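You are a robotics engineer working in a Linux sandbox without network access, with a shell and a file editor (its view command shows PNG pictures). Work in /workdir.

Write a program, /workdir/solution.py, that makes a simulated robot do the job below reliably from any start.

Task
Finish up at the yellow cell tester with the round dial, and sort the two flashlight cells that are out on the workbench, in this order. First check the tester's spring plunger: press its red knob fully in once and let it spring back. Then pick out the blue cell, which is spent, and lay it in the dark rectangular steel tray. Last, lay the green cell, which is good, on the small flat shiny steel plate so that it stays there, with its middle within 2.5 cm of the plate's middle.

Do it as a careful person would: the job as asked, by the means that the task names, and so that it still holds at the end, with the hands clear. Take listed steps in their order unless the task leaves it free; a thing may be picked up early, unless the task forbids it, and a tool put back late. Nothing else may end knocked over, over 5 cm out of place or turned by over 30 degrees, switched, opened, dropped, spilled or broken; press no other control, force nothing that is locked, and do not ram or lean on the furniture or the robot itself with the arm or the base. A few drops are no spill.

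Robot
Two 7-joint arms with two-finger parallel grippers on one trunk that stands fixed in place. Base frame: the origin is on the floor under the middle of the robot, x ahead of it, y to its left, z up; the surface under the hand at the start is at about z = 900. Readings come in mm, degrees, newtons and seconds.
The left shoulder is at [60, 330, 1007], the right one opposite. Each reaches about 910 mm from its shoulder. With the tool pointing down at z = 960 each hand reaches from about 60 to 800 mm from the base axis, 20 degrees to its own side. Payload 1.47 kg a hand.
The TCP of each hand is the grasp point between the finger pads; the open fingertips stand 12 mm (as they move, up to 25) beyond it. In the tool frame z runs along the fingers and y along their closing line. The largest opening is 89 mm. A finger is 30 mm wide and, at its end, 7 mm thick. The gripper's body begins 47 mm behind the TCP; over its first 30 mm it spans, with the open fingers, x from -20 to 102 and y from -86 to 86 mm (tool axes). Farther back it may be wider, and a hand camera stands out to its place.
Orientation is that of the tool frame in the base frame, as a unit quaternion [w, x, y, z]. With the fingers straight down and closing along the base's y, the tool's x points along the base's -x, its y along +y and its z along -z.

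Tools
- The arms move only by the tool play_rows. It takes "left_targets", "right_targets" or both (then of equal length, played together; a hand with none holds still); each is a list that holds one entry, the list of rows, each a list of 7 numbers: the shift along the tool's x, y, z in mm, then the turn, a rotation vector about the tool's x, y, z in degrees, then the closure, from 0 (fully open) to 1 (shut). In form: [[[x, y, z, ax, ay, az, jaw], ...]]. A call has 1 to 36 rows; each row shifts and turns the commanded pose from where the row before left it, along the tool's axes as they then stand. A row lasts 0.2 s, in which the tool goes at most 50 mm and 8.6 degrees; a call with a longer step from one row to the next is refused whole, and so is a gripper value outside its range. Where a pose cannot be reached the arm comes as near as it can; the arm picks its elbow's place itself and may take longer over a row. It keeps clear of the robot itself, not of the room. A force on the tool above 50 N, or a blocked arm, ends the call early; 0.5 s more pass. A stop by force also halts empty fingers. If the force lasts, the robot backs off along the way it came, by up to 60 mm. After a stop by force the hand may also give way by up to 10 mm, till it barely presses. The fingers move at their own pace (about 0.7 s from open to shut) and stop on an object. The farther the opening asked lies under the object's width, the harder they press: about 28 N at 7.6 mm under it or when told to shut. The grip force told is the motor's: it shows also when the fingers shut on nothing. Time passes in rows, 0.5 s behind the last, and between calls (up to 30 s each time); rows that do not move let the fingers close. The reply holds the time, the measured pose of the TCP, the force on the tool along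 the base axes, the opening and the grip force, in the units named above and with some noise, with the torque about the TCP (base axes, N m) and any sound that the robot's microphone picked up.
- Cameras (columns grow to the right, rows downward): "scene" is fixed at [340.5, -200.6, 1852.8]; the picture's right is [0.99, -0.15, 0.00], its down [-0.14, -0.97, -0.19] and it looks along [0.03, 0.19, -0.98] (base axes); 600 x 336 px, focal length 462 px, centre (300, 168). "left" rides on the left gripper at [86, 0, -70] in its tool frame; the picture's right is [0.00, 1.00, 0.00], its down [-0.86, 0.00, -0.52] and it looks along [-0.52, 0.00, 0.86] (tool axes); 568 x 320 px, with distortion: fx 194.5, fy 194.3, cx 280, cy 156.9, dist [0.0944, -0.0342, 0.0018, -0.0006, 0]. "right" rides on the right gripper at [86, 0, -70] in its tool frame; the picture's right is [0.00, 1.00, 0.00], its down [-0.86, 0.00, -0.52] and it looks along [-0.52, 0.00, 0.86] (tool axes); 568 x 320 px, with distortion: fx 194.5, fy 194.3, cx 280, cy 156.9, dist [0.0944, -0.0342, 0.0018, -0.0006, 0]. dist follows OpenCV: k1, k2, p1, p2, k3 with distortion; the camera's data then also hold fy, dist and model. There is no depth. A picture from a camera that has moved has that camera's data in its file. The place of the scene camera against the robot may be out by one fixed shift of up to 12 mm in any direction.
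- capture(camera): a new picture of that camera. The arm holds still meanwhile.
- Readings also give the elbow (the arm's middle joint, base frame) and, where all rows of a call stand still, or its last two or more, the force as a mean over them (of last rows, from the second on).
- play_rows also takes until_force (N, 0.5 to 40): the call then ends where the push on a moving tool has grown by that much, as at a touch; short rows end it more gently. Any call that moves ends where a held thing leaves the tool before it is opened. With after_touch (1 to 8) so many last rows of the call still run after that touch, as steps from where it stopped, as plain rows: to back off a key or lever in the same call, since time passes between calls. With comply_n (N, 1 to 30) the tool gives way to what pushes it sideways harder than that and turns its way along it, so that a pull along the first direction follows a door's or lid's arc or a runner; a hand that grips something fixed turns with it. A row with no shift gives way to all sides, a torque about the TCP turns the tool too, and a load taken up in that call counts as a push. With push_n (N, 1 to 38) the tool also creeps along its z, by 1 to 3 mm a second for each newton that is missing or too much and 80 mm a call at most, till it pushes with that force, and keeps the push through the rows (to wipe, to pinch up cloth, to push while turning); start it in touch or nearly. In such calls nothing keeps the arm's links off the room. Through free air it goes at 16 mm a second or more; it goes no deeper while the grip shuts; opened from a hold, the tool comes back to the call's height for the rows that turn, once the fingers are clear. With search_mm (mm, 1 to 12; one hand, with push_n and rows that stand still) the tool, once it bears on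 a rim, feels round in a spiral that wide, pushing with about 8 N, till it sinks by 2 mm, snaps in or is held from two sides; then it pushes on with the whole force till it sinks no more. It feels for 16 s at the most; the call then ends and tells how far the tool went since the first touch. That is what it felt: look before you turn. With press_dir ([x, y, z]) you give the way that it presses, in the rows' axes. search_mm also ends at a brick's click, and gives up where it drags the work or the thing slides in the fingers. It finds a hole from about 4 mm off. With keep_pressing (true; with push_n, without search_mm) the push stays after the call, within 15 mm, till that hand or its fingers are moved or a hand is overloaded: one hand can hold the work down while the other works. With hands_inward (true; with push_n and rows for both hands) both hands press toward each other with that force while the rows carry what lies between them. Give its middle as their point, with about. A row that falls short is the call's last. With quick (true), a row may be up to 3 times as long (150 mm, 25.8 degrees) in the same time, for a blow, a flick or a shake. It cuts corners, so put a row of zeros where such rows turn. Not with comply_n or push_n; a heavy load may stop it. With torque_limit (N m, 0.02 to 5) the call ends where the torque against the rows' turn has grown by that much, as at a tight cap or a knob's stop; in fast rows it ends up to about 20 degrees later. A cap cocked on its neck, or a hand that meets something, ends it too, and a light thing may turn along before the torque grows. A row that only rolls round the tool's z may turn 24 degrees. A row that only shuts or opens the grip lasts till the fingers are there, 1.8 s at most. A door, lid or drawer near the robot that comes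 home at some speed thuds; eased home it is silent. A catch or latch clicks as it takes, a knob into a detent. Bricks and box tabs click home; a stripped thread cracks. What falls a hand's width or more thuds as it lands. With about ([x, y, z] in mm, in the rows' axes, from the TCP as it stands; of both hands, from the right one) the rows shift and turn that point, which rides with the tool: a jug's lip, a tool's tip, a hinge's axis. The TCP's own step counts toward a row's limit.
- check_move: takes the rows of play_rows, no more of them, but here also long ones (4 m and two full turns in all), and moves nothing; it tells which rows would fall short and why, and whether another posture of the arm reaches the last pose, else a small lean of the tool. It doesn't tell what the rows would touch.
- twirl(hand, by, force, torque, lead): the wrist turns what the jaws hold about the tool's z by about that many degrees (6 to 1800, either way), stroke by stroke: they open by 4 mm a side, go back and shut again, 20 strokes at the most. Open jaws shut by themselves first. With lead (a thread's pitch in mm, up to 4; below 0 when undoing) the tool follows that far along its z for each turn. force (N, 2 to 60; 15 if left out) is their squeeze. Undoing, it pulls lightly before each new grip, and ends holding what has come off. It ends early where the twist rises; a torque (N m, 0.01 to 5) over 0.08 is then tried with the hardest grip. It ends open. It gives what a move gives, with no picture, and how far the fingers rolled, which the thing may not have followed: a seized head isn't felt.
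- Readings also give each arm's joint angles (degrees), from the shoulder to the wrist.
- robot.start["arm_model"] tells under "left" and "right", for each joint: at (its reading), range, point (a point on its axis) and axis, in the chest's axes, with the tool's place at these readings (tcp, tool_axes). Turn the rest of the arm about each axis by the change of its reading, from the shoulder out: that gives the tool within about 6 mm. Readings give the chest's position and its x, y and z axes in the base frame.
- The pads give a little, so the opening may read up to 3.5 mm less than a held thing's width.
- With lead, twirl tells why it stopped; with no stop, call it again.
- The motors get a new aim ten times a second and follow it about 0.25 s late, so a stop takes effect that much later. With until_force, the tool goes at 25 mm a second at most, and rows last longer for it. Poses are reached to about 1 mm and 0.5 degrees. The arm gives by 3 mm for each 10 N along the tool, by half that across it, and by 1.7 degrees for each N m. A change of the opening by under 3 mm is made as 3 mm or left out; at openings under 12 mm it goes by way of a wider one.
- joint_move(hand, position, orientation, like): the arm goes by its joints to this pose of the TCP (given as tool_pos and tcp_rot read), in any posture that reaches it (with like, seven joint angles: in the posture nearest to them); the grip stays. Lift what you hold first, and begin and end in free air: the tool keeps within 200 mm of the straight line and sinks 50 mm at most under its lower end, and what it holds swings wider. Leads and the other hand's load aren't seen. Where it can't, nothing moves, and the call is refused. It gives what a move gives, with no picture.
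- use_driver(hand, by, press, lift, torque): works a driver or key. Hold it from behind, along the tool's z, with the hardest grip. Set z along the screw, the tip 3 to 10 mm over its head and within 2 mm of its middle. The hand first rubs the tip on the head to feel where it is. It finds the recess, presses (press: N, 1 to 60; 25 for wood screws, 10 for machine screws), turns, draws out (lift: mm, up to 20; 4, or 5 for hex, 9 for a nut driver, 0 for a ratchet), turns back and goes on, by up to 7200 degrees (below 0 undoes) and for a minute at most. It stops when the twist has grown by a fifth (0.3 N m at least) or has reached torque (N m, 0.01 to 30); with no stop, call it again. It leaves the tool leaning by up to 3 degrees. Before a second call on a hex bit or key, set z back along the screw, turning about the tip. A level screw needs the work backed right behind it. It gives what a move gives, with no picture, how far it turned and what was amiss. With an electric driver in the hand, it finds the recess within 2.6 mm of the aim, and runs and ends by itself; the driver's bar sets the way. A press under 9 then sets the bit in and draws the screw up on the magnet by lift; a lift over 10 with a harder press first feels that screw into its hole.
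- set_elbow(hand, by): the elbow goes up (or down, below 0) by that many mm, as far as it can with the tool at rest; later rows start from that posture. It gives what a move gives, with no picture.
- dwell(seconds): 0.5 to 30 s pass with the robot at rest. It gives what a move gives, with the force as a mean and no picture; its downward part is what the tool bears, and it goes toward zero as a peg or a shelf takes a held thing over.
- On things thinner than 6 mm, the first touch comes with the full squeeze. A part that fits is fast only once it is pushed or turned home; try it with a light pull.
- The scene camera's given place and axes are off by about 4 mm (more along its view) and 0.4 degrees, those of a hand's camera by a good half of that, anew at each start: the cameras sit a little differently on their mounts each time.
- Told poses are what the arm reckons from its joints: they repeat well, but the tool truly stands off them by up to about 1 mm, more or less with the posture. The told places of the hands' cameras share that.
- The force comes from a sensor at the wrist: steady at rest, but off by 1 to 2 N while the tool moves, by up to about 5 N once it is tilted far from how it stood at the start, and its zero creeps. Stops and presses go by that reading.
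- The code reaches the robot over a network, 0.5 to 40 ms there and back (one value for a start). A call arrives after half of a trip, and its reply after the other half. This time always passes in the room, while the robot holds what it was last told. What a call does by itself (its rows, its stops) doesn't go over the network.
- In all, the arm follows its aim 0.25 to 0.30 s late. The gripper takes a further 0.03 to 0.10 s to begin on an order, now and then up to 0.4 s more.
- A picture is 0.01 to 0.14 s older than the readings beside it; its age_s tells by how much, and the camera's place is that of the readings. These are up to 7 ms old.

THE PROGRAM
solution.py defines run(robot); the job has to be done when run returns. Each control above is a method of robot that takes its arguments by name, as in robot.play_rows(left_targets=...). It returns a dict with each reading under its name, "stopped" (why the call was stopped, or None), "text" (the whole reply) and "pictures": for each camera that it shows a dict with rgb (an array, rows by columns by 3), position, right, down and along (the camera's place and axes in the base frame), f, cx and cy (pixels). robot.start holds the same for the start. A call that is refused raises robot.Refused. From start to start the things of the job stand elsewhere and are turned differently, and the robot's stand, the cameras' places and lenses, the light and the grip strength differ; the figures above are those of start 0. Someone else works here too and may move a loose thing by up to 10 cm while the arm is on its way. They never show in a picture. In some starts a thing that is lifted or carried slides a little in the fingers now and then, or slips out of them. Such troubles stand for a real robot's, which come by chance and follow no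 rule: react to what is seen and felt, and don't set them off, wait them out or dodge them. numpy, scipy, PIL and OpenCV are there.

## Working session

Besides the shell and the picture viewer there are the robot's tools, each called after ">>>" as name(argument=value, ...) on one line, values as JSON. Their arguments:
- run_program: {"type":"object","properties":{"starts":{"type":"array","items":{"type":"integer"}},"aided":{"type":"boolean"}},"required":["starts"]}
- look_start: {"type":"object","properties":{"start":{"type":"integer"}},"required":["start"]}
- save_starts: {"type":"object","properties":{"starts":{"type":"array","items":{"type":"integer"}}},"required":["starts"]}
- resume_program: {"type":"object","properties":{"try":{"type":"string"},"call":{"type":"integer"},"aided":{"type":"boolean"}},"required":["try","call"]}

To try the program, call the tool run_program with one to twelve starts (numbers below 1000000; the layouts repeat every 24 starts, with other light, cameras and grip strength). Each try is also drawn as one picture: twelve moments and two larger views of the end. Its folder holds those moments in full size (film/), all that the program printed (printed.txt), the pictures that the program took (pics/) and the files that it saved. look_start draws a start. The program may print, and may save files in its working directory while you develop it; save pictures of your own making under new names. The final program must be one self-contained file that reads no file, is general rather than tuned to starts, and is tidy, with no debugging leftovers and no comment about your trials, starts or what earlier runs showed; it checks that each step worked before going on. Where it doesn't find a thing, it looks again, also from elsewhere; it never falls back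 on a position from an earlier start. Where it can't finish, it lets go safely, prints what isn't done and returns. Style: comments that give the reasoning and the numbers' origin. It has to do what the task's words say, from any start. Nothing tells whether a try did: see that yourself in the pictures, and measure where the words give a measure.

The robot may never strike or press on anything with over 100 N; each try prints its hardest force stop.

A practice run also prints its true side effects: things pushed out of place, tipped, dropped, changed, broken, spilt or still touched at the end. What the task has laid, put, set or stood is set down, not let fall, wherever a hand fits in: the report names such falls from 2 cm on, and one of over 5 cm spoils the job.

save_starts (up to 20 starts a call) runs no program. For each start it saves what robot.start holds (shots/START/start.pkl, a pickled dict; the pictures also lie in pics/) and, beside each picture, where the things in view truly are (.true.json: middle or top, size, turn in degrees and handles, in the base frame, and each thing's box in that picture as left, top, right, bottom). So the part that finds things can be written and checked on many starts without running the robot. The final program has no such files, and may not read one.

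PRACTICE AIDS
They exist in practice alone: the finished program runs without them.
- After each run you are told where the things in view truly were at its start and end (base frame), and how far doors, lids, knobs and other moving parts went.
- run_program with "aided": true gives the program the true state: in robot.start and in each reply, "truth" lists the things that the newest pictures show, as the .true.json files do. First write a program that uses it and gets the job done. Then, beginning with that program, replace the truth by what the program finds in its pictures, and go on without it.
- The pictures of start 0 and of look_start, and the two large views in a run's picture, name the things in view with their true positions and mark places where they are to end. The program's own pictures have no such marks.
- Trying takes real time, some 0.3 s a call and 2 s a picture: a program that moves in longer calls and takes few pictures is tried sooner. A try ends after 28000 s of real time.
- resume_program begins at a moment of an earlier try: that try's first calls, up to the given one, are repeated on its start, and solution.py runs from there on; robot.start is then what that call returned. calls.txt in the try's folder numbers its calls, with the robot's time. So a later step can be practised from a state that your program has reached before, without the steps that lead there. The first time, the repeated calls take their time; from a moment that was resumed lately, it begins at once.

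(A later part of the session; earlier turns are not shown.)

View /workdir/runs/025_start11048/film.png

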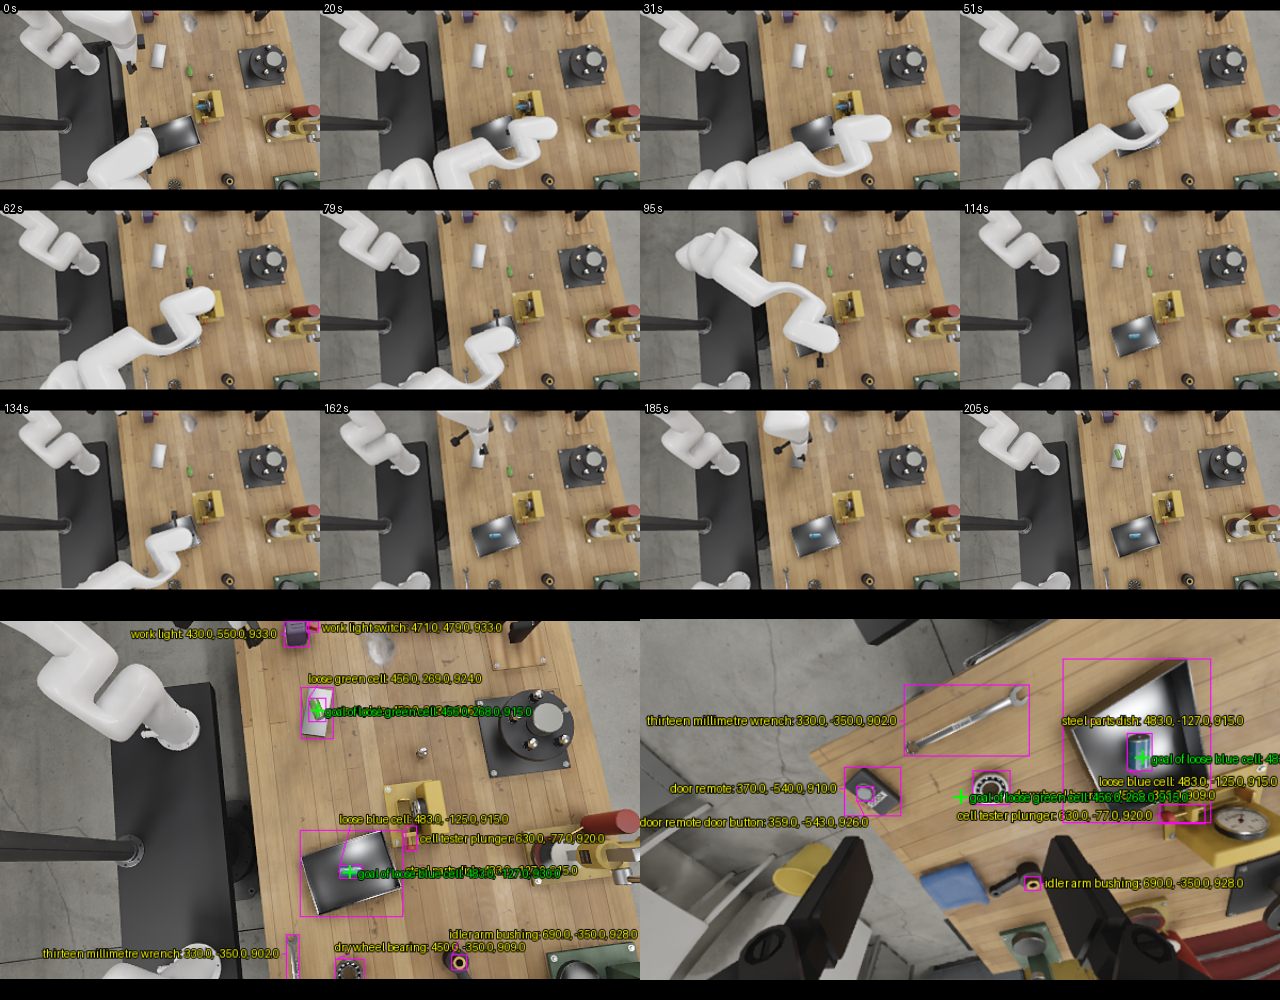

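>>> run_program(starts=[13015,14026,15011,16021,17006,18015,19024,20009,21018,22027,23012,24023])

```text
start 13015: the program ran to its end; ended at 118 s after 68 calls; force stops 0; side effects: none; picture: runs/026_start13015/film.png
truly, at the start (base frame, mm): cell tester plunger middle [580.0, -127.0, 920.0], slid to -0.0 (shut 0.0, open 12.0); loose blue cell middle [572.0, -60.0, 928.0], turned -180.0 degrees; steel parts dish middle [325.0, -213.0, 915.0], turned 81.0 degrees; loose green cell middle [438.0, -17.0, 912.0], turned 90.0 degrees; steel plate middle [348.0, 130.0, 906.0], turned 71.0 degrees; hub lug nut middle [635.0, 80.0, 917.0], turned 90.0 degrees; dry wheel bearing middle [400.0, -400.0, 909.0], turned 90.0 degrees; thirteen millimetre wrench middle [280.0, -400.0, 902.0], turned 90.0 degrees; work light switch middle [421.0, 429.0, 933.0], turned to -24.0 degrees (shut -24.0, open 24.0)
truly, at the end (base frame, mm): cell tester plunger middle [580.0, -127.0, 920.0], slid to -0.0 (shut 0.0, open 12.0); loose blue cell middle [325.0, -215.0, 915.0], turned -179.0 degrees; steel parts dish middle [325.0, -213.0, 915.0], turned 81.0 degrees; loose green cell middle [349.0, 133.0, 924.0], turned 90.0 degrees; steel plate middle [348.0, 130.0, 906.0], turned 71.0 degrees; work light switch middle [421.0, 429.0, 933.0], turned to -24.0 degrees (shut -24.0, open 24.0); dry wheel bearing middle [400.0, -400.0, 909.0], turned 90.0 degrees; thirteen millimetre wrench middle [280.0, -400.0, 902.0], turned 90.0 degrees; work light middle [380.0, 500.0, 933.0], turned -180.0 degrees; door remote door button middle [309.0, -593.0, 926.0], slid to -0.0 (shut 0.0, open 5.0); door remote middle [320.0, -590.0, 910.0], turned 105.0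 degrees; idler arm bushing middle [640.0, -400.0, 928.0], slid to 0.0 (shut 0.0, open 12.0); idler arm middle [655.0, -439.0, 915.0], turned -70.0 degrees; blue shop rag middle [615.0, -568.0, 912.0], its own corners [[668.0, -631.0, 903.0], [673.0, -621.0, 909.0], [689.0, -611.0, 910.0], [668.0, -630.0, 919.0]], 29% lying open
truly, parts that move: cell tester plunger slides from 0 (shut) to 12 (open) mm: -0 at the start, -0 to 12 on the way, -0 at the end; work light switch turns from -24 (shut) to 24 (open) degrees: -24 at the start, -24 to -24 on the way, -24 at the end; bearing packer ram slides from 0 (shut) to 42 (open) mm: -0 at the start, -0 to -0 on the way, -0 at the end; idler arm bushing slides from 0 (shut) to 12 (open) mm: 0 at the start, 0 to 0 on the way, 0 at the end; door remote door button slides from 0 (shut) to 5 (open) mm: -0 at the start, -0 to -0 on the way, -0 at the end; bench cabinet right first drawer slides from 0 (shut) to 294 (open) mm: 0 at the start, 0 to 0 on the way, 0 at the end; bench cabinet middle first drawer slides from 0 (shut) to 294 (open) mm: 0 at the start, 0 to 0 on the way, 0 at the end; bench cabinet right second drawer slides from 0 (shut) to 294 (open) mm: 0 at the start, 0 to 0 on the way, 0 at the end
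Done.

start 14026: the program ran to its end; ended at 119 s after 67 calls; force stops 0; side effects: none; picture: runs/026_start14026/film.png
truly, at the start (base frame, mm): cell tester plunger middle [580.0, -77.0, 920.0], slid to -0.0 (shut 0.0, open 12.0); loose blue cell middle [572.0, -10.0, 928.0], turned -180.0 degrees; steel parts dish middle [279.0, -67.0, 915.0], turned -2.0 degrees; loose green cell middle [443.0, 24.0, 912.0], turned 90.0 degrees; steel plate middle [503.0, 203.0, 906.0], turned 30.0 degrees; dry wheel bearing middle [400.0, -350.0, 909.0], turned 90.0 degrees; thirteen millimetre wrench middle [280.0, -350.0, 902.0], turned 90.0 degrees; hub lug nut middle [700.0, 101.0, 917.0], turned 90.0 degrees; idler arm bushing middle [640.0, -350.0, 928.0], slid to 0.0 (shut 0.0, open 12.0); door remote door button middle [309.0, -543.0, 926.0], slid to -0.0 (shut 0.0, open 5.0)
truly, at the end (base frame, mm): cell tester plunger middle [580.0, -77.0, 920.0], slid to -0.0 (shut 0.0, open 12.0); loose blue cell middle [277.0, -67.0, 915.0], turned -180.0 degrees; steel parts dish middle [279.0, -67.0, 915.0], turned -2.0 degrees; loose green cell middle [502.0, 196.0, 924.0], turned 90.0 degrees; steel plate middle [503.0, 203.0, 906.0], turned 30.0 degrees; dry wheel bearing middle [400.0, -350.0, 909.0], turned 90.0 degrees; thirteen millimetre wrench middle [280.0, -350.0, 902.0], turned 90.0 degrees; work light switch middle [421.0, 479.0, 933.0], turned to -24.0 degrees (shut -24.0, open 24.0); work light middle [380.0, 550.0, 933.0], turned -180.0 degrees; door remote door button middle [309.0, -543.0, 926.0], slid to -0.0 (shut 0.0, open 5.0); door remote middle [320.0, -540.0, 910.0], turned 105.0 degrees; idler arm bushing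 middle [640.0, -350.0, 928.0], slid to 0.0 (shut 0.0, open 12.0); flat light pack middle [380.0, 676.0, 933.0], turned -180.0 degrees; idler arm middle [655.0, -389.0, 915.0], turned -70.0 degrees; blue shop rag middle [615.0, -518.0, 912.0], its own corners [[668.0, -581.0, 903.0], [673.0, -571.0, 909.0], [689.0, -561.0, 910.0], [668.0, -580.0, 919.0]], 29% lying open
truly, parts that move: cell tester plunger slides from 0 (shut) to 12 (open) mm: -0 at the start, -0 to 12 on the way, -0 at the end; idler arm bushing slides from 0 (shut) to 12 (open) mm: 0 at the start, 0 to 0 on the way, 0 at the end; door remote door button slides from 0 (shut) to 5 (open) mm: -0 at the start, -0 to -0 on the way, -0 at the end; work light switch turns from -24 (shut) to 24 (open) degrees: -24 at the start, -24 to -24 on the way, -24 at the end; bearing packer ram slides from 0 (shut) to 42 (open) mm: -0 at the start, -0 to -0 on the way, -0 at the end; bench cabinet right first drawer slides from 0 (shut) to 294 (open) mm: 0 at the start, 0 to 0 on the way, 0 at the end; bench cabinet middle first drawer slides from 0 (shut) to 294 (open) mm: 0 at the start, 0 to 0 on the way, 0 at the end; bench cabinet right second drawer slides from 0 (shut) to 294 (open) mm: 0 at the start, 0 to 0 on the way, 0 at the end
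Done.

start 15011: the program ran to its end; ended at 120 s after 67 calls; force stops 0; side effects: none; picture: runs/026_start15011/film.png
truly, at the start (base frame, mm): cell tester plunger middle [630.0, -177.0, 920.0], slid to -0.0 (shut 0.0, open 12.0); loose blue cell middle [622.0, -110.0, 928.0], turned -180.0 degrees; steel parts dish middle [355.0, -226.0, 915.0], turned 77.0 degrees; loose green cell middle [552.0, -1.0, 912.0], turned 90.0 degrees; steel plate middle [403.0, 162.0, 906.0], turned 43.0 degrees; thirteen millimetre wrench middle [330.0, -450.0, 902.0], turned 90.0 degrees; dry wheel bearing middle [450.0, -450.0, 909.0], turned 90.0 degrees; work light switch middle [471.0, 379.0, 933.0], turned to -24.0 degrees (shut -24.0, open 24.0); work light middle [430.0, 450.0, 933.0], turned -180.0 degrees; bench cabinet right first drawer middle [443.0, -290.0, 743.0], slid to 0.0 (shut 0.0, open 294.0)
truly, at the end (base frame, mm): cell tester plunger middle [630.0, -177.0, 920.0], slid to -0.0 (shut 0.0, open 12.0); loose blue cell middle [352.0, -225.0, 915.0], turned -180.0 degrees; steel parts dish middle [355.0, -226.0, 915.0], turned 77.0 degrees; loose green cell middle [404.0, 161.0, 924.0], turned 90.0 degrees; steel plate middle [403.0, 162.0, 906.0], turned 43.0 degrees; work light middle [430.0, 450.0, 933.0], turned -180.0 degrees; work light switch middle [471.0, 379.0, 933.0], turned to -24.0 degrees (shut -24.0, open 24.0); thirteen millimetre wrench middle [330.0, -450.0, 902.0], turned 90.0 degrees; dry wheel bearing middle [450.0, -450.0, 909.0], turned 90.0 degrees; flat light pack middle [430.0, 576.0, 933.0], turned -180.0 degrees; door remote door button middle [359.0, -643.0, 926.0], slid to -0.0 (shut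 0.0, open 5.0); door remote middle [370.0, -640.0, 910.0], turned 105.0 degrees; medium cross head screwdriver middle [569.0, 666.0, 913.0], turned 86.0 degrees; idler arm bushing middle [690.0, -450.0, 928.0], slid to 0.0 (shut 0.0, open 12.0)
truly, parts that move: cell tester plunger slides from 0 (shut) to 12 (open) mm: -0 at the start, -0 to 12 on the way, -0 at the end; work light switch turns from -24 (shut) to 24 (open) degrees: -24 at the start, -24 to -24 on the way, -24 at the end; bench cabinet right first drawer slides from 0 (shut) to 294 (open) mm: 0 at the start, 0 to 0 on the way, 0 at the end; bearing packer ram slides from 0 (shut) to 42 (open) mm: -0 at the start, -0 to -0 on the way, -0 at the end; idler arm bushing slides from 0 (shut) to 12 (open) mm: 0 at the start, 0 to 0 on the way, 0 at the end; door remote door button slides from 0 (shut) to 5 (open) mm: -0 at the start, -0 to -0 on the way, -0 at the end; bench cabinet middle first drawer slides from 0 (shut) to 294 (open) mm: 0 at the start, 0 to 0 on the way, 0 at the end; bench cabinet middle second drawer slides from 0 (shut) to 294 (open) mm: 0 at the start, 0 to 0 on the way, 0 at the end
Done.

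start 16021: the program ran to its end; ended at 173 s after 99 calls; force stops 0; side effects: none; picture: runs/026_start16021/film.png
truly, at the start (base frame, mm): cell tester plunger middle [630.0, -77.0, 920.0], slid to -0.0 (shut 0.0, open 12.0); loose blue cell middle [622.0, -10.0, 928.0], turned -180.0 degrees; steel parts dish middle [357.0, -136.0, 915.0], turned 78.0 degrees; loose green cell middle [490.0, 93.0, 912.0], turned 90.0 degrees; steel plate middle [330.0, 134.0, 906.0], turned 3.0 degrees; thirteen millimetre wrench middle [330.0, -350.0, 902.0], turned 90.0 degrees; dry wheel bearing middle [450.0, -350.0, 909.0], turned 90.0 degrees; hub lug nut middle [693.0, 130.0, 917.0], turned 90.0 degrees; door remote door button middle [359.0, -543.0, 926.0], slid to -0.0 (shut 0.0, open 5.0); bench cabinet right first drawer middle [443.0, -190.0, 743.0], slid to 0.0 (shut 0.0, open 294.0); door remote middle [370.0, -540.0, 910.0], turned 105.0 degrees; idler arm bushing middle [690.0, -350.0, 928.0], slid to 0.0 (shut 0.0, open 12.0); work light switch middle [471.0, 479.0, 933.0], turned to -24.0 degrees (shut -24.0, open 24.0)
truly, at the end (base frame, mm): cell tester plunger middle [630.0, -77.0, 920.0], slid to -0.0 (shut 0.0, open 12.0); loose blue cell middle [355.0, -136.0, 915.0], turned -180.0 degrees; steel parts dish middle [357.0, -136.0, 915.0], turned 78.0 degrees; loose green cell middle [330.0, 133.0, 924.0], turned 87.0 degrees; steel plate middle [330.0, 134.0, 906.0], turned 3.0 degrees; thirteen millimetre wrench middle [330.0, -350.0, 902.0], turned 90.0 degrees; dry wheel bearing middle [450.0, -350.0, 909.0], turned 90.0 degrees; work light switch middle [471.0, 479.0, 933.0], turned to -24.0 degrees (shut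 -24.0, open 24.0); door remote door button middle [359.0, -543.0, 926.0], slid to -0.0 (shut 0.0, open 5.0); work light middle [430.0, 550.0, 933.0], turned -180.0 degrees; door remote middle [370.0, -540.0, 910.0], turned 105.0 degrees; idler arm bushing middle [690.0, -350.0, 928.0], slid to 0.0 (shut 0.0, open 12.0)
truly, parts that move: cell tester plunger slides from 0 (shut) to 12 (open) mm: -0 at the start, -0 to 12 on the way, -0 at the end; door remote door button slides from 0 (shut) to 5 (open) mm: -0 at the start, -0 to -0 on the way, -0 at the end; bench cabinet right first drawer slides from 0 (shut) to 294 (open) mm: 0 at the start, 0 to 0 on the way, 0 at the end; idler arm bushing slides from 0 (shut) to 12 (open) mm: 0 at the start, 0 to 0 on the way, 0 at the end; work light switch turns from -24 (shut) to 24 (open) degrees: -24 at the start, -24 to -24 on the way, -24 at the end; bearing packer ram slides from 0 (shut) to 42 (open) mm: -0 at the start, -0 to -0 on the way, -0 at the end; bearing packer lever turns from 0 (shut) to 100 (open) degrees: -0 at the start, -0 to -0 on the way, -0 at the end; bench cabinet right second drawer slides from 0 (shut) to 294 (open) mm: 0 at the start, 0 to 0 on the way, 0 at the end
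Trouble: the green cell slipped out of the fingers.
Trouble: the green cell slipped out of the fingers.
Done.

start 17006: the program ran to its end; ended at 123 s after 71 calls; force stops 0; side effects: none; picture: runs/026_start17006/film.png
truly, at the start (base frame, mm): cell tester plunger middle [580.0, -177.0, 920.0], slid to -0.0 (shut 0.0, open 12.0); loose blue cell middle [572.0, -110.0, 928.0], turned -180.0 degrees; steel parts dish middle [462.0, -278.0, 915.0], turned -1.0 degrees; loose green cell middle [514.0, 77.0, 912.0], turned 90.0 degrees; steel plate middle [334.0, -58.0, 906.0], turned 20.0 degrees; thirteen millimetre wrench middle [280.0, -451.0, 902.0], turned 90.0 degrees; dry wheel bearing middle [400.0, -450.0, 909.0], turned 90.0 degrees; hub lug nut middle [700.0, -9.0, 917.0], turned 90.0 degrees; work light switch middle [421.0, 379.0, 933.0], turned to -24.0 degrees (shut -24.0, open 24.0)
truly, at the end (base frame, mm): cell tester plunger middle [580.0, -177.0, 920.0], slid to -0.0 (shut 0.0, open 12.0); loose blue cell middle [463.0, -278.0, 915.0], turned 166.0 degrees; steel parts dish middle [462.0, -278.0, 915.0], turned -1.0 degrees; loose green cell middle [334.0, -57.0, 924.0], turned 90.0 degrees; steel plate middle [334.0, -58.0, 906.0], turned 20.0 degrees; work light switch middle [421.0, 379.0, 933.0], turned to -24.0 degrees (shut -24.0, open 24.0); work light middle [380.0, 450.0, 933.0], turned -180.0 degrees; thirteen millimetre wrench middle [280.0, -451.0, 902.0], turned 90.0 degrees; dry wheel bearing middle [400.0, -450.0, 909.0], turned 90.0 degrees; door remote door button middle [308.0, -643.0, 926.0], slid to -0.0 (shut 0.0, open 5.0); door remote middle [320.0, -640.0, 910.0], turned 105.0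 degrees; idler arm bushing middle [640.0, -450.0, 928.0], slid to 0.0 (shut 0.0, open 12.0); idler arm middle [654.0, -489.0, 915.0], turned -70.0 degrees
truly, parts that move: cell tester plunger slides from 0 (shut) to 12 (open) mm: -0 at the start, -0 to 12 on the way, -0 at the end; work light switch turns from -24 (shut) to 24 (open) degrees: -24 at the start, -24 to -24 on the way, -24 at the end; bearing packer ram slides from 0 (shut) to 42 (open) mm: -0 at the start, -0 to -0 on the way, -0 at the end; idler arm bushing slides from 0 (shut) to 12 (open) mm: 0 at the start, 0 to 0 on the way, 0 at the end; door remote door button slides from 0 (shut) to 5 (open) mm: -0 at the start, -0 to -0 on the way, -0 at the end; line winder crank turns from 0 (shut) to 360 (open) degrees: 0 at the start, 0 to 0 on the way, 0 at the end
Done.

start 18015: the program ran to its end; ended at 129 s after 79 calls; force stops 0; side effects: none; picture: runs/026_start18015/film.png
truly, at the start (base frame, mm): cell tester plunger middle [580.0, -77.0, 920.0], slid to -0.0 (shut 0.0, open 12.0); loose blue cell middle [572.0, -10.0, 928.0], turned -180.0 degrees; steel parts dish middle [407.0, -123.0, 915.0], turned -126.0 degrees; loose green cell middle [527.0, 172.0, 912.0], turned 90.0 degrees; steel plate middle [396.0, 215.0, 906.0], turned 163.0 degrees; dry wheel bearing middle [400.0, -350.0, 909.0], turned 90.0 degrees; thirteen millimetre wrench middle [280.0, -350.0, 902.0], turned 90.0 degrees; idler arm bushing middle [640.0, -350.0, 928.0], slid to 0.0 (shut 0.0, open 12.0); work light switch middle [421.0, 479.0, 933.0], turned to -24.0 degrees (shut -24.0, open 24.0); idler arm middle [655.0, -389.0, 915.0], turned -70.0 degrees
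truly, at the end (base frame, mm): cell tester plunger middle [580.0, -77.0, 920.0], slid to -0.0 (shut 0.0, open 12.0); loose blue cell middle [410.0, -128.0, 915.0], turned -180.0 degrees; steel parts dish middle [407.0, -123.0, 915.0], turned -126.0 degrees; loose green cell middle [396.0, 216.0, 924.0], turned 101.0 degrees; steel plate middle [396.0, 215.0, 906.0], turned 163.0 degrees; dry wheel bearing middle [400.0, -350.0, 909.0], turned 90.0 degrees; thirteen millimetre wrench middle [280.0, -350.0, 902.0], turned 90.0 degrees; work light switch middle [421.0, 479.0, 933.0], turned to -24.0 degrees (shut -24.0, open 24.0); work light middle [380.0, 550.0, 933.0], turned -180.0 degrees; door remote door button middle [309.0, -543.0, 926.0], slid to -0.0 (shut 0.0, open 5.0); door remote middle [320.0, -540.0, 910.0], turned 105.0 degrees; idler arm bushing middle [640.0, -350.0, 928.0], slid to 0.0 (shut 0.0, open 12.0); flat light pack middle [380.0, 676.0, 933.0], turned -180.0 degrees; idler arm middle [655.0, -389.0, 915.0], turned -70.0 degrees; blue shop rag middle [615.0, -518.0, 912.0], its own corners [[668.0, -581.0, 903.0], [673.0, -571.0, 909.0], [689.0, -561.0, 910.0], [668.0, -580.0, 919.0]], 29% lying open
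truly, parts that move: cell tester plunger slides from 0 (shut) to 12 (open) mm: -0 at the start, -0 to 12 on the way, -0 at the end; idler arm bushing slides from 0 (shut) to 12 (open) mm: 0 at the start, 0 to 0 on the way, 0 at the end; work light switch turns from -24 (shut) to 24 (open) degrees: -24 at the start, -24 to -24 on the way, -24 at the end; bearing packer ram slides from 0 (shut) to 42 (open) mm: -0 at the start, -0 to -0 on the way, -0 at the end; heat gun trigger slides from 0 (shut) to 9 (open) mm: -0 at the start, -0 to -0 on the way, -0 at the end; door remote door button slides from 0 (shut) to 5 (open) mm: -0 at the start, -0 to -0 on the way, -0 at the end
Trouble: the green cell is no longer where it was seen.
Done.

start 19024: the program ran to its end; ended at 226 s after 136 calls; force stops 0; side effects: none; picture: runs/026_start19024/film.png
truly, at the start (base frame, mm): cell tester plunger middle [580.0, -127.0, 920.0], slid to -0.0 (shut 0.0, open 12.0); loose blue cell middle [572.0, -60.0, 928.0], turned -180.0 degrees; steel parts dish middle [420.0, -219.0, 915.0], turned -21.0 degrees; loose green cell middle [496.0, -4.0, 912.0], turned 90.0 degrees; steel plate middle [390.0, 133.0, 906.0], turned 67.0 degrees; thirteen millimetre wrench middle [280.0, -400.0, 902.0], turned 90.0 degrees; dry wheel bearing middle [400.0, -400.0, 909.0], turned 90.0 degrees; work light switch middle [421.0, 429.0, 933.0], turned to -24.0 degrees (shut -24.0, open 24.0); hub lug nut middle [736.0, 80.0, 917.0], turned 90.0 degrees
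truly, at the end (base frame, mm): cell tester plunger middle [580.0, -127.0, 920.0], slid to -0.0 (shut 0.0, open 12.0); loose blue cell middle [434.0, -221.0, 915.0], turned 179.0 degrees; steel parts dish middle [420.0, -219.0, 915.0], turned -21.0 degrees; loose green cell middle [390.0, 135.0, 924.0], turned 90.0 degrees; steel plate middle [390.0, 133.0, 906.0], turned 67.0 degrees; work light switch middle [421.0, 429.0, 933.0], turned to -24.0 degrees (shut -24.0, open 24.0); dry wheel bearing middle [400.0, -400.0, 909.0], turned 90.0 degrees; thirteen millimetre wrench middle [280.0, -400.0, 902.0], turned 90.0 degrees; work light middle [380.0, 500.0, 933.0], turned -180.0 degrees; door remote door button middle [309.0, -593.0, 926.0], slid to -0.0 (shut 0.0, open 5.0); door remote middle [320.0, -590.0, 910.0], turned 105.0 degrees; idler arm bushing middle [640.0, -400.0, 928.0], slid to 0.0 (shut 0.0, open 12.0); idler arm middle [655.0, -439.0, 915.0], turned -70.0 degrees; blue shop rag middle [615.0, -568.0, 912.0], its own corners [[668.0, -631.0, 903.0], [673.0, -621.0, 909.0], [689.0, -611.0, 910.0], [668.0, -630.0, 919.0]], 29% lying open
truly, parts that move: cell tester plunger slides from 0 (shut) to 12 (open) mm: -0 at the start, -0 to 12 on the way, -0 at the end; work light switch turns from -24 (shut) to 24 (open) degrees: -24 at the start, -24 to -24 on the way, -24 at the end; bearing packer ram slides from 0 (shut) to 42 (open) mm: -0 at the start, -0 to -0 on the way, -0 at the end; idler arm bushing slides from 0 (shut) to 12 (open) mm: 0 at the start, 0 to 0 on the way, 0 at the end; door remote door button slides from 0 (shut) to 5 (open) mm: -0 at the start, -0 to -0 on the way, -0 at the end; bench cabinet right first drawer slides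 from 0 (shut) to 294 (open) mm: 0 at the start, 0 to 0 on the way, 0 at the end
Trouble: the blue cell slipped out of the fingers.
Trouble: the blue cell slipped out of the fingers.
Trouble: the blue cell slipped out of the fingers.
Trouble: the blue cell is not between the fingers.
Trouble: the green cell slipped out of the fingers.
Done.

start 20009: the program ran to its end; ended at 152 s after 85 calls; force stops 0; side effects: none; picture: runs/026_start20009/film.png
truly, at the start (base frame, mm): cell tester plunger middle [630.0, -127.0, 920.0], slid to -0.0 (shut 0.0, open 12.0); loose blue cell middle [622.0, -60.0, 928.0], turned -180.0 degrees; steel parts dish middle [383.0, -141.0, 915.0], turned -160.0 degrees; loose green cell middle [581.0, 49.0, 912.0], turned 90.0 degrees; steel plate middle [450.0, 174.0, 906.0], turned 48.0 degrees; dry wheel bearing middle [450.0, -400.0, 909.0], turned 90.0 degrees; thirteen millimetre wrench middle [330.0, -401.0, 902.0], turned 90.0 degrees; work light switch middle [471.0, 429.0, 933.0], turned to -24.0 degrees (shut -24.0, open 24.0); idler arm bushing middle [690.0, -400.0, 928.0], slid to 0.0 (shut 0.0, open 12.0); idler arm middle [704.0, -439.0, 915.0], turned -70.0 degrees; work light middle [430.0, 500.0, 933.0], turned -180.0 degrees; hub lug nut middle [750.0, 108.0, 917.0], turned 90.0 degrees; door remote door button middle [358.0, -593.0, 926.0], slid to -0.0 (shut 0.0, open 5.0); door remote middle [370.0, -590.0, 910.0], turned 105.0 degrees
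truly, at the end (base frame, mm): cell tester plunger middle [630.0, -127.0, 920.0], slid to -0.0 (shut 0.0, open 12.0); loose blue cell middle [384.0, -141.0, 915.0], turned -179.0 degrees; steel parts dish middle [383.0, -141.0, 915.0], turned -160.0 degrees; loose green cell middle [451.0, 174.0, 924.0], turned 90.0 degrees; steel plate middle [450.0, 174.0, 906.0], turned 48.0 degrees; thirteen millimetre wrench middle [330.0, -401.0, 902.0], turned 90.0 degrees; dry wheel bearing middle [450.0, -400.0, 909.0], turned 90.0 degrees; door remote door button middle [358.0, -593.0, 926.0], slid to -0.0 (shut 0.0, open 5.0); door remote middle [370.0, -590.0, 910.0], turned 105.0 degrees; idler arm bushing middle [690.0, -400.0, 928.0], slid to 0.0 (shut 0.0, open 12.0)
truly, parts that move: cell tester plunger slides from 0 (shut) to 12 (open) mm: -0 at the start, -0 to 12 on the way, -0 at the end; work light switch turns from -24 (shut) to 24 (open) degrees: -24 at the start, -24 to -24 on the way, -24 at the end; idler arm bushing slides from 0 (shut) to 12 (open) mm: 0 at the start, 0 to 0 on the way, 0 at the end; door remote door button slides from 0 (shut) to 5 (open) mm: -0 at the start, -0 to -0 on the way, -0 at the end; bearing packer ram slides from 0 (shut) to 42 (open) mm: -0 at the start, -0 to -0 on the way, -0 at the end; bench cabinet right first drawer slides from 0 (shut) to 294 (open) mm: 0 at the start, 0 to 0 on the way, 0 at the end; bench cabinet middle first drawer slides from 0 (shut) to 294 (open) mm: 0 at the start, 0 to 0 on the way, 0 at the end; heat gun trigger slides from 0 (shut) to 9 (open) mm: -0 at the start, -0 to -0 on the way, -0 at the end
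Trouble: the green cell slipped out of the fingers.
Trouble: the left hand did not get where it was sent.
Done.

start 21018: the program ran to its end; ended at 134 s after 81 calls; force stops 0; side effects: none; picture: runs/026_start21018/film.png
truly, at the start (base frame, mm): cell tester plunger middle [580.0, -77.0, 920.0], slid to -0.0 (shut 0.0, open 12.0); loose blue cell middle [572.0, -10.0, 928.0], turned -180.0 degrees; steel parts dish middle [356.0, -142.0, 915.0], turned -101.0 degrees; loose green cell middle [461.0, 117.0, 912.0], turned 90.0 degrees; steel plate middle [361.0, 81.0, 906.0], turned -84.0 degrees; dry wheel bearing middle [400.0, -350.0, 909.0], turned 90.0 degrees; thirteen millimetre wrench middle [280.0, -350.0, 902.0], turned 90.0 degrees; hub lug nut middle [700.0, 61.0, 917.0], turned 90.0 degrees; idler arm bushing middle [640.0, -350.0, 928.0], slid to 0.0 (shut 0.0, open 12.0); door remote door button middle [309.0, -543.0, 926.0], slid to -0.0 (shut 0.0, open 5.0); door remote middle [320.0, -540.0, 910.0], turned 105.0 degrees; idler arm middle [655.0, -389.0, 915.0], turned -70.0 degrees; work light switch middle [421.0, 479.0, 933.0], turned to -24.0 degrees (shut -24.0, open 24.0)
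truly, at the end (base frame, mm): cell tester plunger middle [580.0, -77.0, 920.0], slid to -0.0 (shut 0.0, open 12.0); loose blue cell middle [352.0, -141.0, 915.0], turned -180.0 degrees; steel parts dish middle [356.0, -142.0, 915.0], turned -101.0 degrees; loose green cell middle [362.0, 80.0, 924.0], turned 86.0 degrees; steel plate middle [361.0, 81.0, 906.0], turned -84.0 degrees; dry wheel bearing middle [400.0, -350.0, 909.0], turned 90.0 degrees; thirteen millimetre wrench middle [280.0, -350.0, 902.0], turned 90.0 degrees; work light switch middle [421.0, 479.0, 933.0], turned to -24.0 degrees (shut -24.0, open 24.0); work light middle [380.0, 550.0, 933.0], turned -180.0 degrees; door remote door button middle [309.0, -543.0, 926.0], slid to -0.0 (shut 0.0, open 5.0); door remote middle [320.0, -540.0, 910.0], turned 105.0 degrees; idler arm bushing middle [640.0, -350.0, 928.0], slid to 0.0 (shut 0.0, open 12.0); idler arm middle [655.0, -389.0, 915.0], turned -70.0 degrees; blue shop rag middle [615.0, -518.0, 912.0], its own corners [[668.0, -581.0, 903.0], [673.0, -571.0, 909.0], [689.0, -561.0, 910.0], [668.0, -580.0, 919.0]], 29% lying open
truly, parts that move: cell tester plunger slides from 0 (shut) to 12 (open) mm: -0 at the start, -0 to 12 on the way, -0 at the end; idler arm bushing slides from 0 (shut) to 12 (open) mm: 0 at the start, 0 to 0 on the way, 0 at the end; door remote door button slides from 0 (shut) to 5 (open) mm: -0 at the start, -0 to -0 on the way, -0 at the end; work light switch turns from -24 (shut) to 24 (open) degrees: -24 at the start, -24 to -24 on the way, -24 at the end; bearing packer ram slides from 0 (shut) to 42 (open) mm: -0 at the start, -0 to -0 on the way, -0 at the end
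Trouble: the green cell slipped out of the fingers.
Done.

start 22027: the program ran to its end; ended at 174 s after 100 calls; force stops 0; side effects: none; picture: runs/026_start22027/film.png
truly, at the start (base frame, mm): cell tester plunger middle [580.0, -127.0, 920.0], slid to -0.0 (shut 0.0, open 12.0); loose blue cell middle [572.0, -60.0, 928.0], turned -180.0 degrees; steel parts dish middle [455.0, -209.0, 915.0], turned -47.0 degrees; loose green cell middle [446.0, 115.0, 912.0], turned 90.0 degrees; steel plate middle [404.0, 6.0, 906.0], turned 130.0 degrees; thirteen millimetre wrench middle [280.0, -401.0, 902.0], turned 90.0 degrees; dry wheel bearing middle [400.0, -400.0, 909.0], turned 90.0 degrees; door remote door button middle [308.0, -593.0, 926.0], slid to -0.0 (shut 0.0, open 5.0); hub lug nut middle [700.0, 26.0, 917.0], turned 90.0 degrees; work light switch middle [421.0, 429.0, 933.0], turned to -24.0 degrees (shut -24.0, open 24.0); door remote middle [320.0, -590.0, 910.0], turned 105.0 degrees
truly, at the end (base frame, mm): cell tester plunger middle [580.0, -127.0, 920.0], slid to -0.0 (shut 0.0, open 12.0); loose blue cell middle [455.0, -208.0, 915.0], turned -166.0 degrees; steel parts dish middle [455.0, -209.0, 915.0], turned -47.0 degrees; loose green cell middle [404.0, 8.0, 924.0], turned 95.0 degrees; steel plate middle [404.0, 6.0, 906.0], turned 130.0 degrees; work light switch middle [421.0, 429.0, 933.0], turned to -24.0 degrees (shut -24.0, open 24.0); dry wheel bearing middle [400.0, -400.0, 909.0], turned 90.0 degrees; thirteen millimetre wrench middle [280.0, -401.0, 902.0], turned 90.0 degrees; work light middle [380.0, 500.0, 933.0], turned -180.0 degrees; door remote door button middle [308.0,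 -593.0, 926.0], slid to -0.0 (shut 0.0, open 5.0); door remote middle [320.0, -590.0, 910.0], turned 105.0 degrees; idler arm bushing middle [640.0, -400.0, 928.0], slid to 0.0 (shut 0.0, open 12.0); idler arm middle [654.0, -439.0, 915.0], turned -70.0 degrees; blue shop rag middle [615.0, -569.0, 912.0], its own corners [[668.0, -631.0, 903.0], [673.0, -622.0, 909.0], [689.0, -612.0, 910.0], [667.0, -630.0, 919.0]], 29% lying open
truly, parts that move: cell tester plunger slides from 0 (shut) to 12 (open) mm: -0 at the start, -0 to 12 on the way, -0 at the end; door remote door button slides from 0 (shut) to 5 (open) mm: -0 at the start, -0 to -0 on the way, -0 at the end; work light switch turns from -24 (shut) to 24 (open) degrees: -24 at the start, -24 to -24 on the way, -24 at the end; bench cabinet middle first drawer slides from 0 (shut) to 294 (open) mm: 0 at the start, 0 to 0 on the way, 0 at the end; bearing packer ram slides from 0 (shut) to 42 (open) mm: -0 at the start, -0 to -0 on the way, -0 at the end; idler arm bushing slides from 0 (shut) to 12 (open) mm: 0 at the start, 0 to 0 on the way, 0 at the end
Trouble: the fingers met something beside the blue cell.
Trouble: the fingers met something beside the blue cell.
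Trouble: the green cell is not between the fingers.
Done.

start 23012: the program ran to its end; ended at 136 s after 84 calls; force stops 0; side effects: none; picture: runs/026_start23012/film.png
truly, at the start (base frame, mm): cell tester plunger middle [580.0, -127.0, 920.0], slid to -0.0 (shut 0.0, open 12.0); loose blue cell middle [572.0, -60.0, 928.0], turned -180.0 degrees; steel parts dish middle [298.0, -131.0, 915.0], turned -19.0 degrees; loose green cell middle [466.0, 76.0, 912.0], turned 90.0 degrees; steel plate middle [314.0, 160.0, 906.0], turned 158.0 degrees; dry wheel bearing middle [400.0, -400.0, 909.0], turned 90.0 degrees; thirteen millimetre wrench middle [280.0, -400.0, 902.0], turned 90.0 degrees; work light switch middle [421.0, 429.0, 933.0], turned to -24.0 degrees (shut -24.0, open 24.0); hub lug nut middle [700.0, 43.0, 917.0], turned 90.0 degrees
truly, at the end (base frame, mm): cell tester plunger middle [580.0, -127.0, 920.0], slid to -0.0 (shut 0.0, open 12.0); loose blue cell middle [297.0, -130.0, 915.0], turned -179.0 degrees; steel parts dish middle [298.0, -131.0, 915.0], turned -19.0 degrees; loose green cell middle [314.0, 161.0, 924.0], turned 92.0 degrees; steel plate middle [314.0, 160.0, 906.0], turned 158.0 degrees; work light switch middle [421.0, 429.0, 933.0], turned to -24.0 degrees (shut -24.0, open 24.0); dry wheel bearing middle [400.0, -400.0, 909.0], turned 90.0 degrees; thirteen millimetre wrench middle [280.0, -400.0, 902.0], turned 90.0 degrees; work light middle [380.0, 500.0, 933.0], turned -180.0 degrees; door remote door button middle [309.0, -593.0, 926.0], slid to -0.0 (shut 0.0, open 5.0); door remote middle [320.0, -590.0, 910.0], turned 105.0 degrees; idler arm bushing middle [640.0, -400.0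, 928.0], slid to 0.0 (shut 0.0, open 12.0); idler arm middle [655.0, -439.0, 915.0], turned -70.0 degrees; blue shop rag middle [615.0, -568.0, 912.0], its own corners [[668.0, -631.0, 903.0], [673.0, -621.0, 909.0], [689.0, -611.0, 910.0], [668.0, -630.0, 919.0]], 29% lying open
truly, parts that move: cell tester plunger slides from 0 (shut) to 12 (open) mm: -0 at the start, -0 to 12 on the way, -0 at the end; work light switch turns from -24 (shut) to 24 (open) degrees: -24 at the start, -24 to -24 on the way, -24 at the end; bearing packer ram slides from 0 (shut) to 42 (open) mm: -0 at the start, -0 to -0 on the way, -0 at the end; idler arm bushing slides from 0 (shut) to 12 (open) mm: 0 at the start, 0 to 0 on the way, 0 at the end; bench cabinet right first drawer slides from 0 (shut) to 294 (open) mm: 0 at the start, 0 to 0 on the way, 0 at the end; bench cabinet middle first drawer slides from 0 (shut) to 294 (open) mm: 0 at the start, 0 to 0 on the way, 0 at the end; bench cabinet right second drawer slides from 0 (shut) to 294 (open) mm: 0 at the start, 0 to 0 on the way, 0 at the end; door remote door button slides from 0 (shut) to 5 (open) mm: -0 at the start, -0 to -0 on the way, -0 at the end
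Trouble: the green cell slipped out of the fingers.
Done.

start 24023: the program ran to its end; ended at 179 s after 101 calls; force stops 0; side effects: none; picture: runs/026_start24023/film.png
truly, at the start (base frame, mm): cell tester plunger middle [630.0, -77.0, 920.0], slid to -0.0 (shut 0.0, open 12.0); loose blue cell middle [622.0, -10.0, 928.0], turned -180.0 degrees; steel parts dish middle [380.0, -89.0, 915.0], turned 7.0 degrees; loose green cell middle [470.0, 178.0, 912.0], turned 90.0 degrees; steel plate middle [566.0, 272.0, 906.0], turned 54.0 degrees; thirteen millimetre wrench middle [330.0, -350.0, 902.0], turned 90.0 degrees; dry wheel bearing middle [450.0, -350.0, 909.0], turned 90.0 degrees; work light switch middle [471.0, 479.0, 933.0], turned to -24.0 degrees (shut -24.0, open 24.0); bench cabinet right first drawer middle [443.0, -190.0, 743.0], slid to 0.0 (shut 0.0, open 294.0); work light middle [430.0, 550.0, 933.0], turned -180.0 degrees
truly, at the end (base frame, mm): cell tester plunger middle [630.0, -77.0, 920.0], slid to -0.0 (shut 0.0, open 12.0); loose blue cell middle [379.0, -88.0, 915.0], turned -180.0 degrees; steel parts dish middle [380.0, -89.0, 915.0], turned 7.0 degrees; loose green cell middle [562.0, 272.0, 924.0], turned 125.0 degrees; steel plate middle [566.0, 272.0, 906.0], turned 54.0 degrees; thirteen millimetre wrench middle [330.0, -350.0, 902.0], turned 90.0 degrees; dry wheel bearing middle [450.0, -350.0, 909.0], turned 90.0 degrees; work light switch middle [471.0, 479.0, 933.0], turned to -24.0 degrees (shut -24.0, open 24.0); door remote door button middle [359.0, -543.0, 926.0], slid to -0.0 (shut 0.0, open 5.0); work light middle [430.0, 550.0, 933.0], turned -180.0 degrees; door remote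 middle [370.0, -540.0, 910.0], turned 105.0 degrees; flat light pack middle [430.0, 676.0, 933.0], turned -180.0 degrees; idler arm bushing middle [690.0, -350.0, 928.0], slid to 0.0 (shut 0.0, open 12.0)
truly, parts that move: cell tester plunger slides from 0 (shut) to 12 (open) mm: -0 at the start, -0 to 12 on the way, -0 at the end; work light switch turns from -24 (shut) to 24 (open) degrees: -24 at the start, -24 to -24 on the way, -24 at the end; bench cabinet right first drawer slides from 0 (shut) to 294 (open) mm: 0 at the start, 0 to 0 on the way, 0 at the end; idler arm bushing slides from 0 (shut) to 12 (open) mm: 0 at the start, 0 to 0 on the way, 0 at the end; bearing packer ram slides from 0 (shut) to 42 (open) mm: -0 at the start, -0 to -0 on the way, -0 at the end; bearing packer lever turns from 0 (shut) to 100 (open) degrees: -0 at the start, -0 to -0 on the way, -0 at the end; door remote door button slides from 0 (shut) to 5 (open) mm: -0 at the start, -0 to -0 on the way, -0 at the end; heat gun trigger slides from 0 (shut) to 9 (open) mm: -0 at the start, -0 to -0 on the way, -0 at the end
Trouble: the green cell slipped out of the fingers.
Trouble: the green cell slipped out of the fingers.
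Trouble: the right hand finds no room to grip the green cell.
Done.
```

View /workdir/runs/026_start19024/film.png

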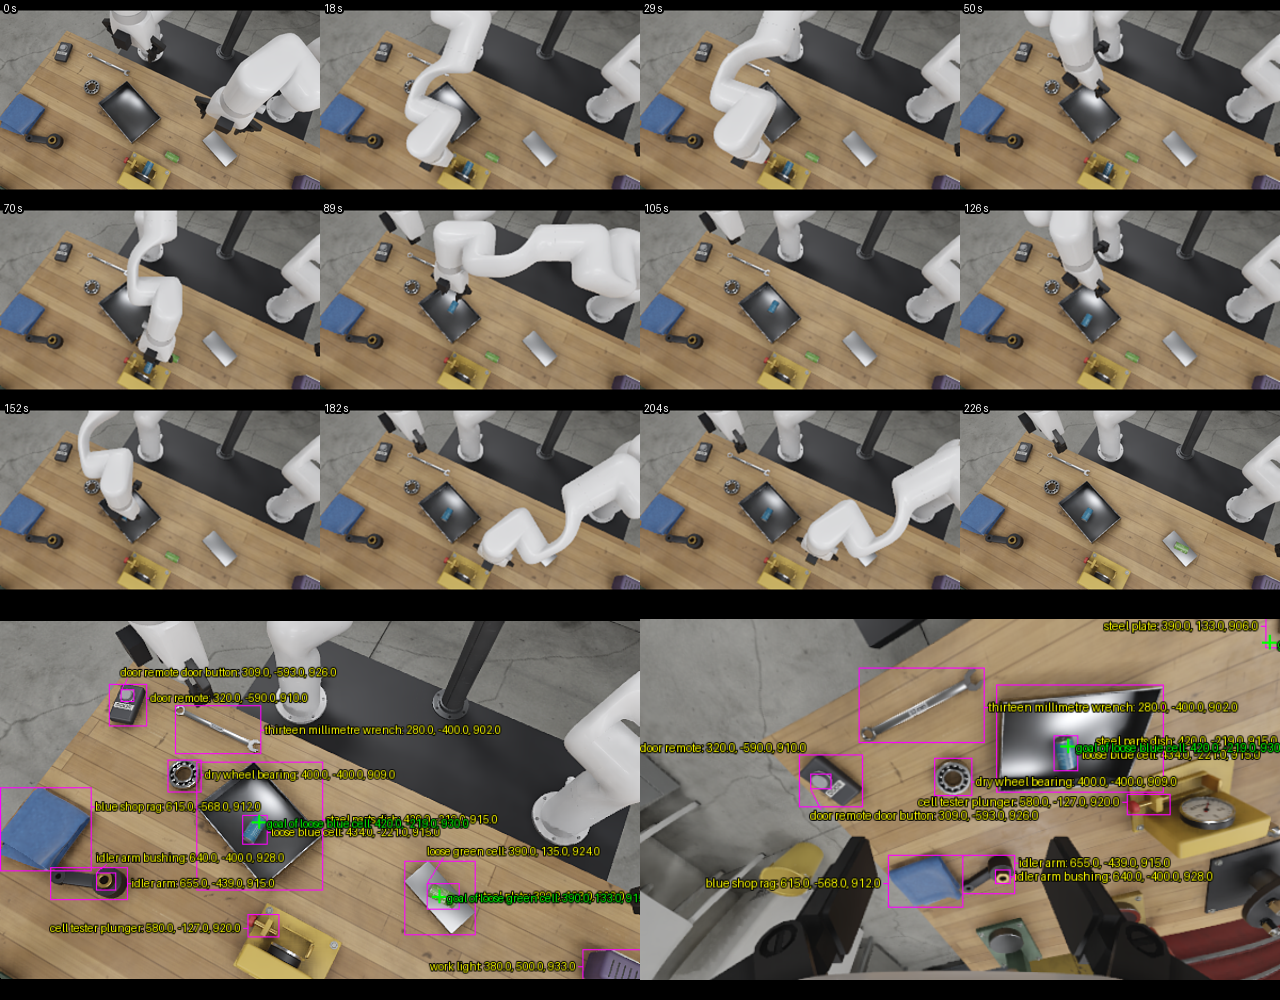

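View /workdir/runs/026_start22027/film.png

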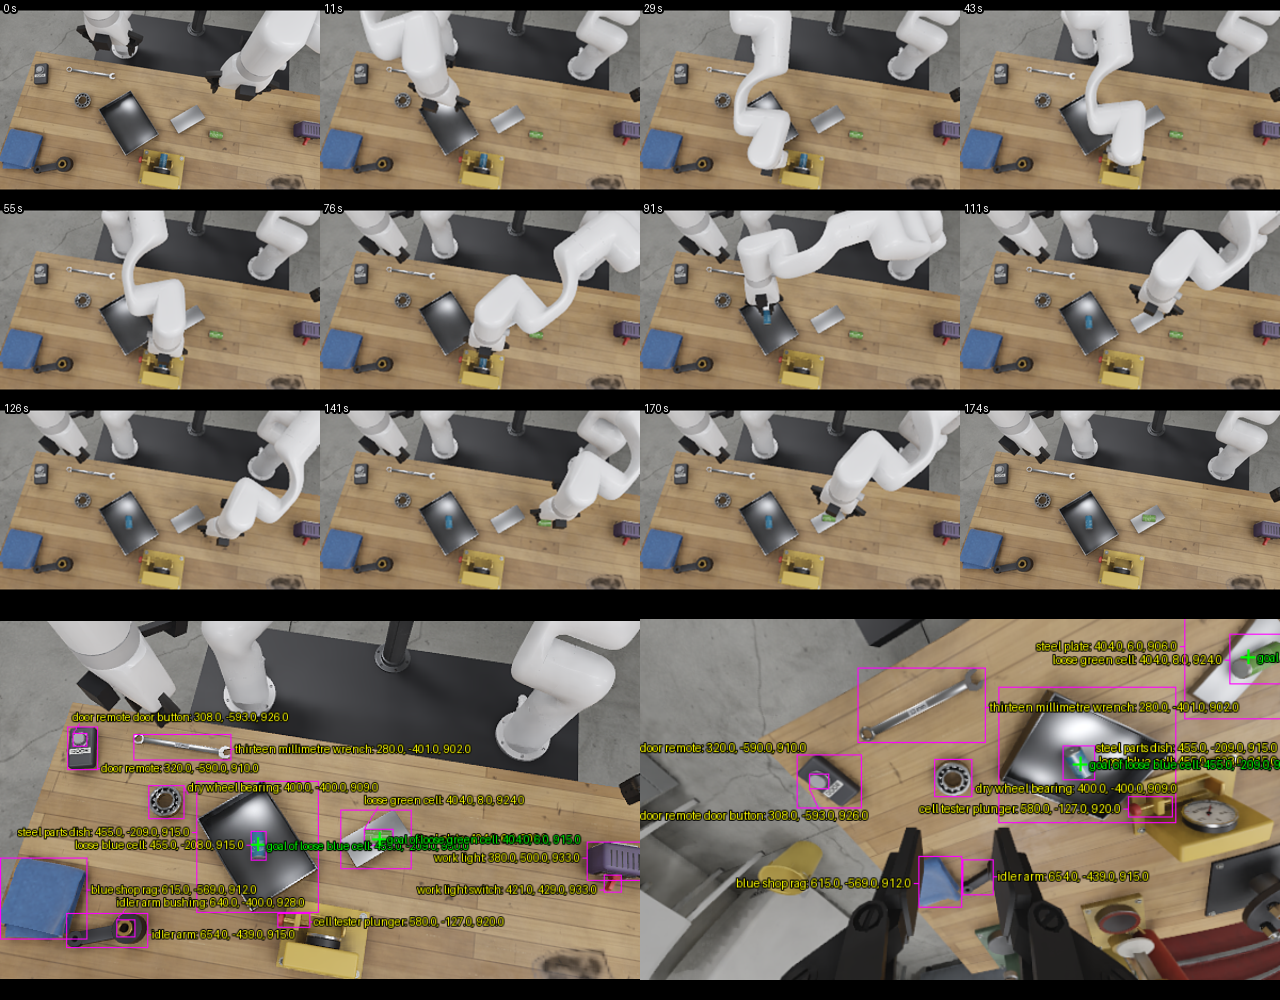

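```bash
cd /workdir; ls runs/026_start19024 runs/026_start19024/pics | head -80; cut -c1-230 runs/026_start19024/calls.txt | sed -n 20,110p
```

```text
runs/026_start19024:
calls.txt
film
film.png
pics
printed.txt
solution.py

runs/026_start19024/pics:
000_left.json
000_left.png
000_right.json
000_right.png
000_scene.json
000_scene.png
004_right.json
004_right.png
006_right.json
006_right.png
010_right.json
010_right.png
014_right.json
014_right.png
021_right.json
021_right.png
023_right.json
023_right.png
027_right.json
027_right.png
029_right.json
029_right.png
033_right.json
033_right.png
042_right.json
042_right.png
044_right.json
044_right.png
047_right.json
047_right.png
050_right.json
050_right.png
059_right.json
059_right.png
066_left.json
066_left.png
068_left.json
068_left.png
072_left.json
072_left.png
082_right.json
082_right.png
084_right.json
084_right.png
088_right.json
088_right.png
097_right.json
097_right.png
099_right.json
099_right.png
103_right.json
103_right.png
111_right.json
111_right.png
118_right.json
118_right.png
121_right.json
121_right.png
124_left.json
124_left.png
126_left.json
126_left.png
130_left.json
130_left.png
138_left.json
138_left.png
140_left.json
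140_left.png
144_left.json
144_left.png
152_left.json
20 29.0 s play_rows
21 30.9 s play_rows
22 31.0 s capture
23 33.5 s play_rows
24 33.5 s capture
25 36.4 s play_rows
26 37.5 s play_rows
27 37.6 s capture
28 40.5 s play_rows
29 43.3 s play_rows
30 44.8 s play_rows
31 46.2 s play_rows
32 47.8 s play_rows
33 49.9 s play_rows
34 49.9 s capture
35 52.7 s play_rows
36 52.7 s capture
37 56.0 s play_rows
38 56.0 s capture
39 58.9 s play_rows
40 60.1 s play_rows
41 60.1 s capture
42 63.6 s play_rows
43 66.3 s play_rows
44 68.1 s play_rows
45 69.6 s play_rows
46 71.3 s play_rows
47 74.2 s play_rows
48 74.2 s capture
49 76.5 s play_rows
50 77.7 s play_rows
51 79.7 s play_rows
52 83.2 s play_rows
53 83.2 s capture
54 86.5 s play_rows
55 86.5 s capture
56 89.4 s play_rows
57 90.5 s play_rows
58 90.6 s capture
59 93.4 s play_rows
60 96.2 s play_rows
61 97.9 s play_rows
62 99.1 s play_rows
63 100.7 s play_rows
64 104.8 s play_rows
65 106.6 s play_rows
66 106.6 s capture
67 109.3 s play_rows
68 109.3 s capture
69 112.0 s play_rows
70 113.4 s play_rows
71 113.4 s capture
72 116.7 s play_rows
73 119.6 s play_rows
74 121.4 s play_rows
75 123.1 s play_rows
76 125.1 s play_rows
77 126.4 s play_rows
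78 126.4 s capture
79 129.3 s play_rows
80 129.4 s capture
81 132.4 s play_rows
82 133.6 s play_rows
83 133.6 s capture
84 136.9 s play_rows
85 139.7 s play_rows
86 141.4 s play_rows
87 142.9 s play_rows
88 144.6 s play_rows
89 145.8 s play_rows
90 145.8 s capture
91 151.9 s play_rows
92 153.5 s play_rows
93 155.4 s play_rows
94 157.0 s play_rows
95 158.3 s play_rows
96 158.3 s capture
97 161.6 s dwell
98 161.6 s capture
99 163.8 s play_rows
100 166.1 s play_rows
101 166.1 s capture
102 168.7 s play_rows
103 168.7 s capture
104 171.6 s play_rows
105 172.9 s play_rows
106 172.9 s capture
107 177.2 s play_rows
108 179.9 s play_rows
109 181.7 s play_rows
110 183.2 s play_rows
```

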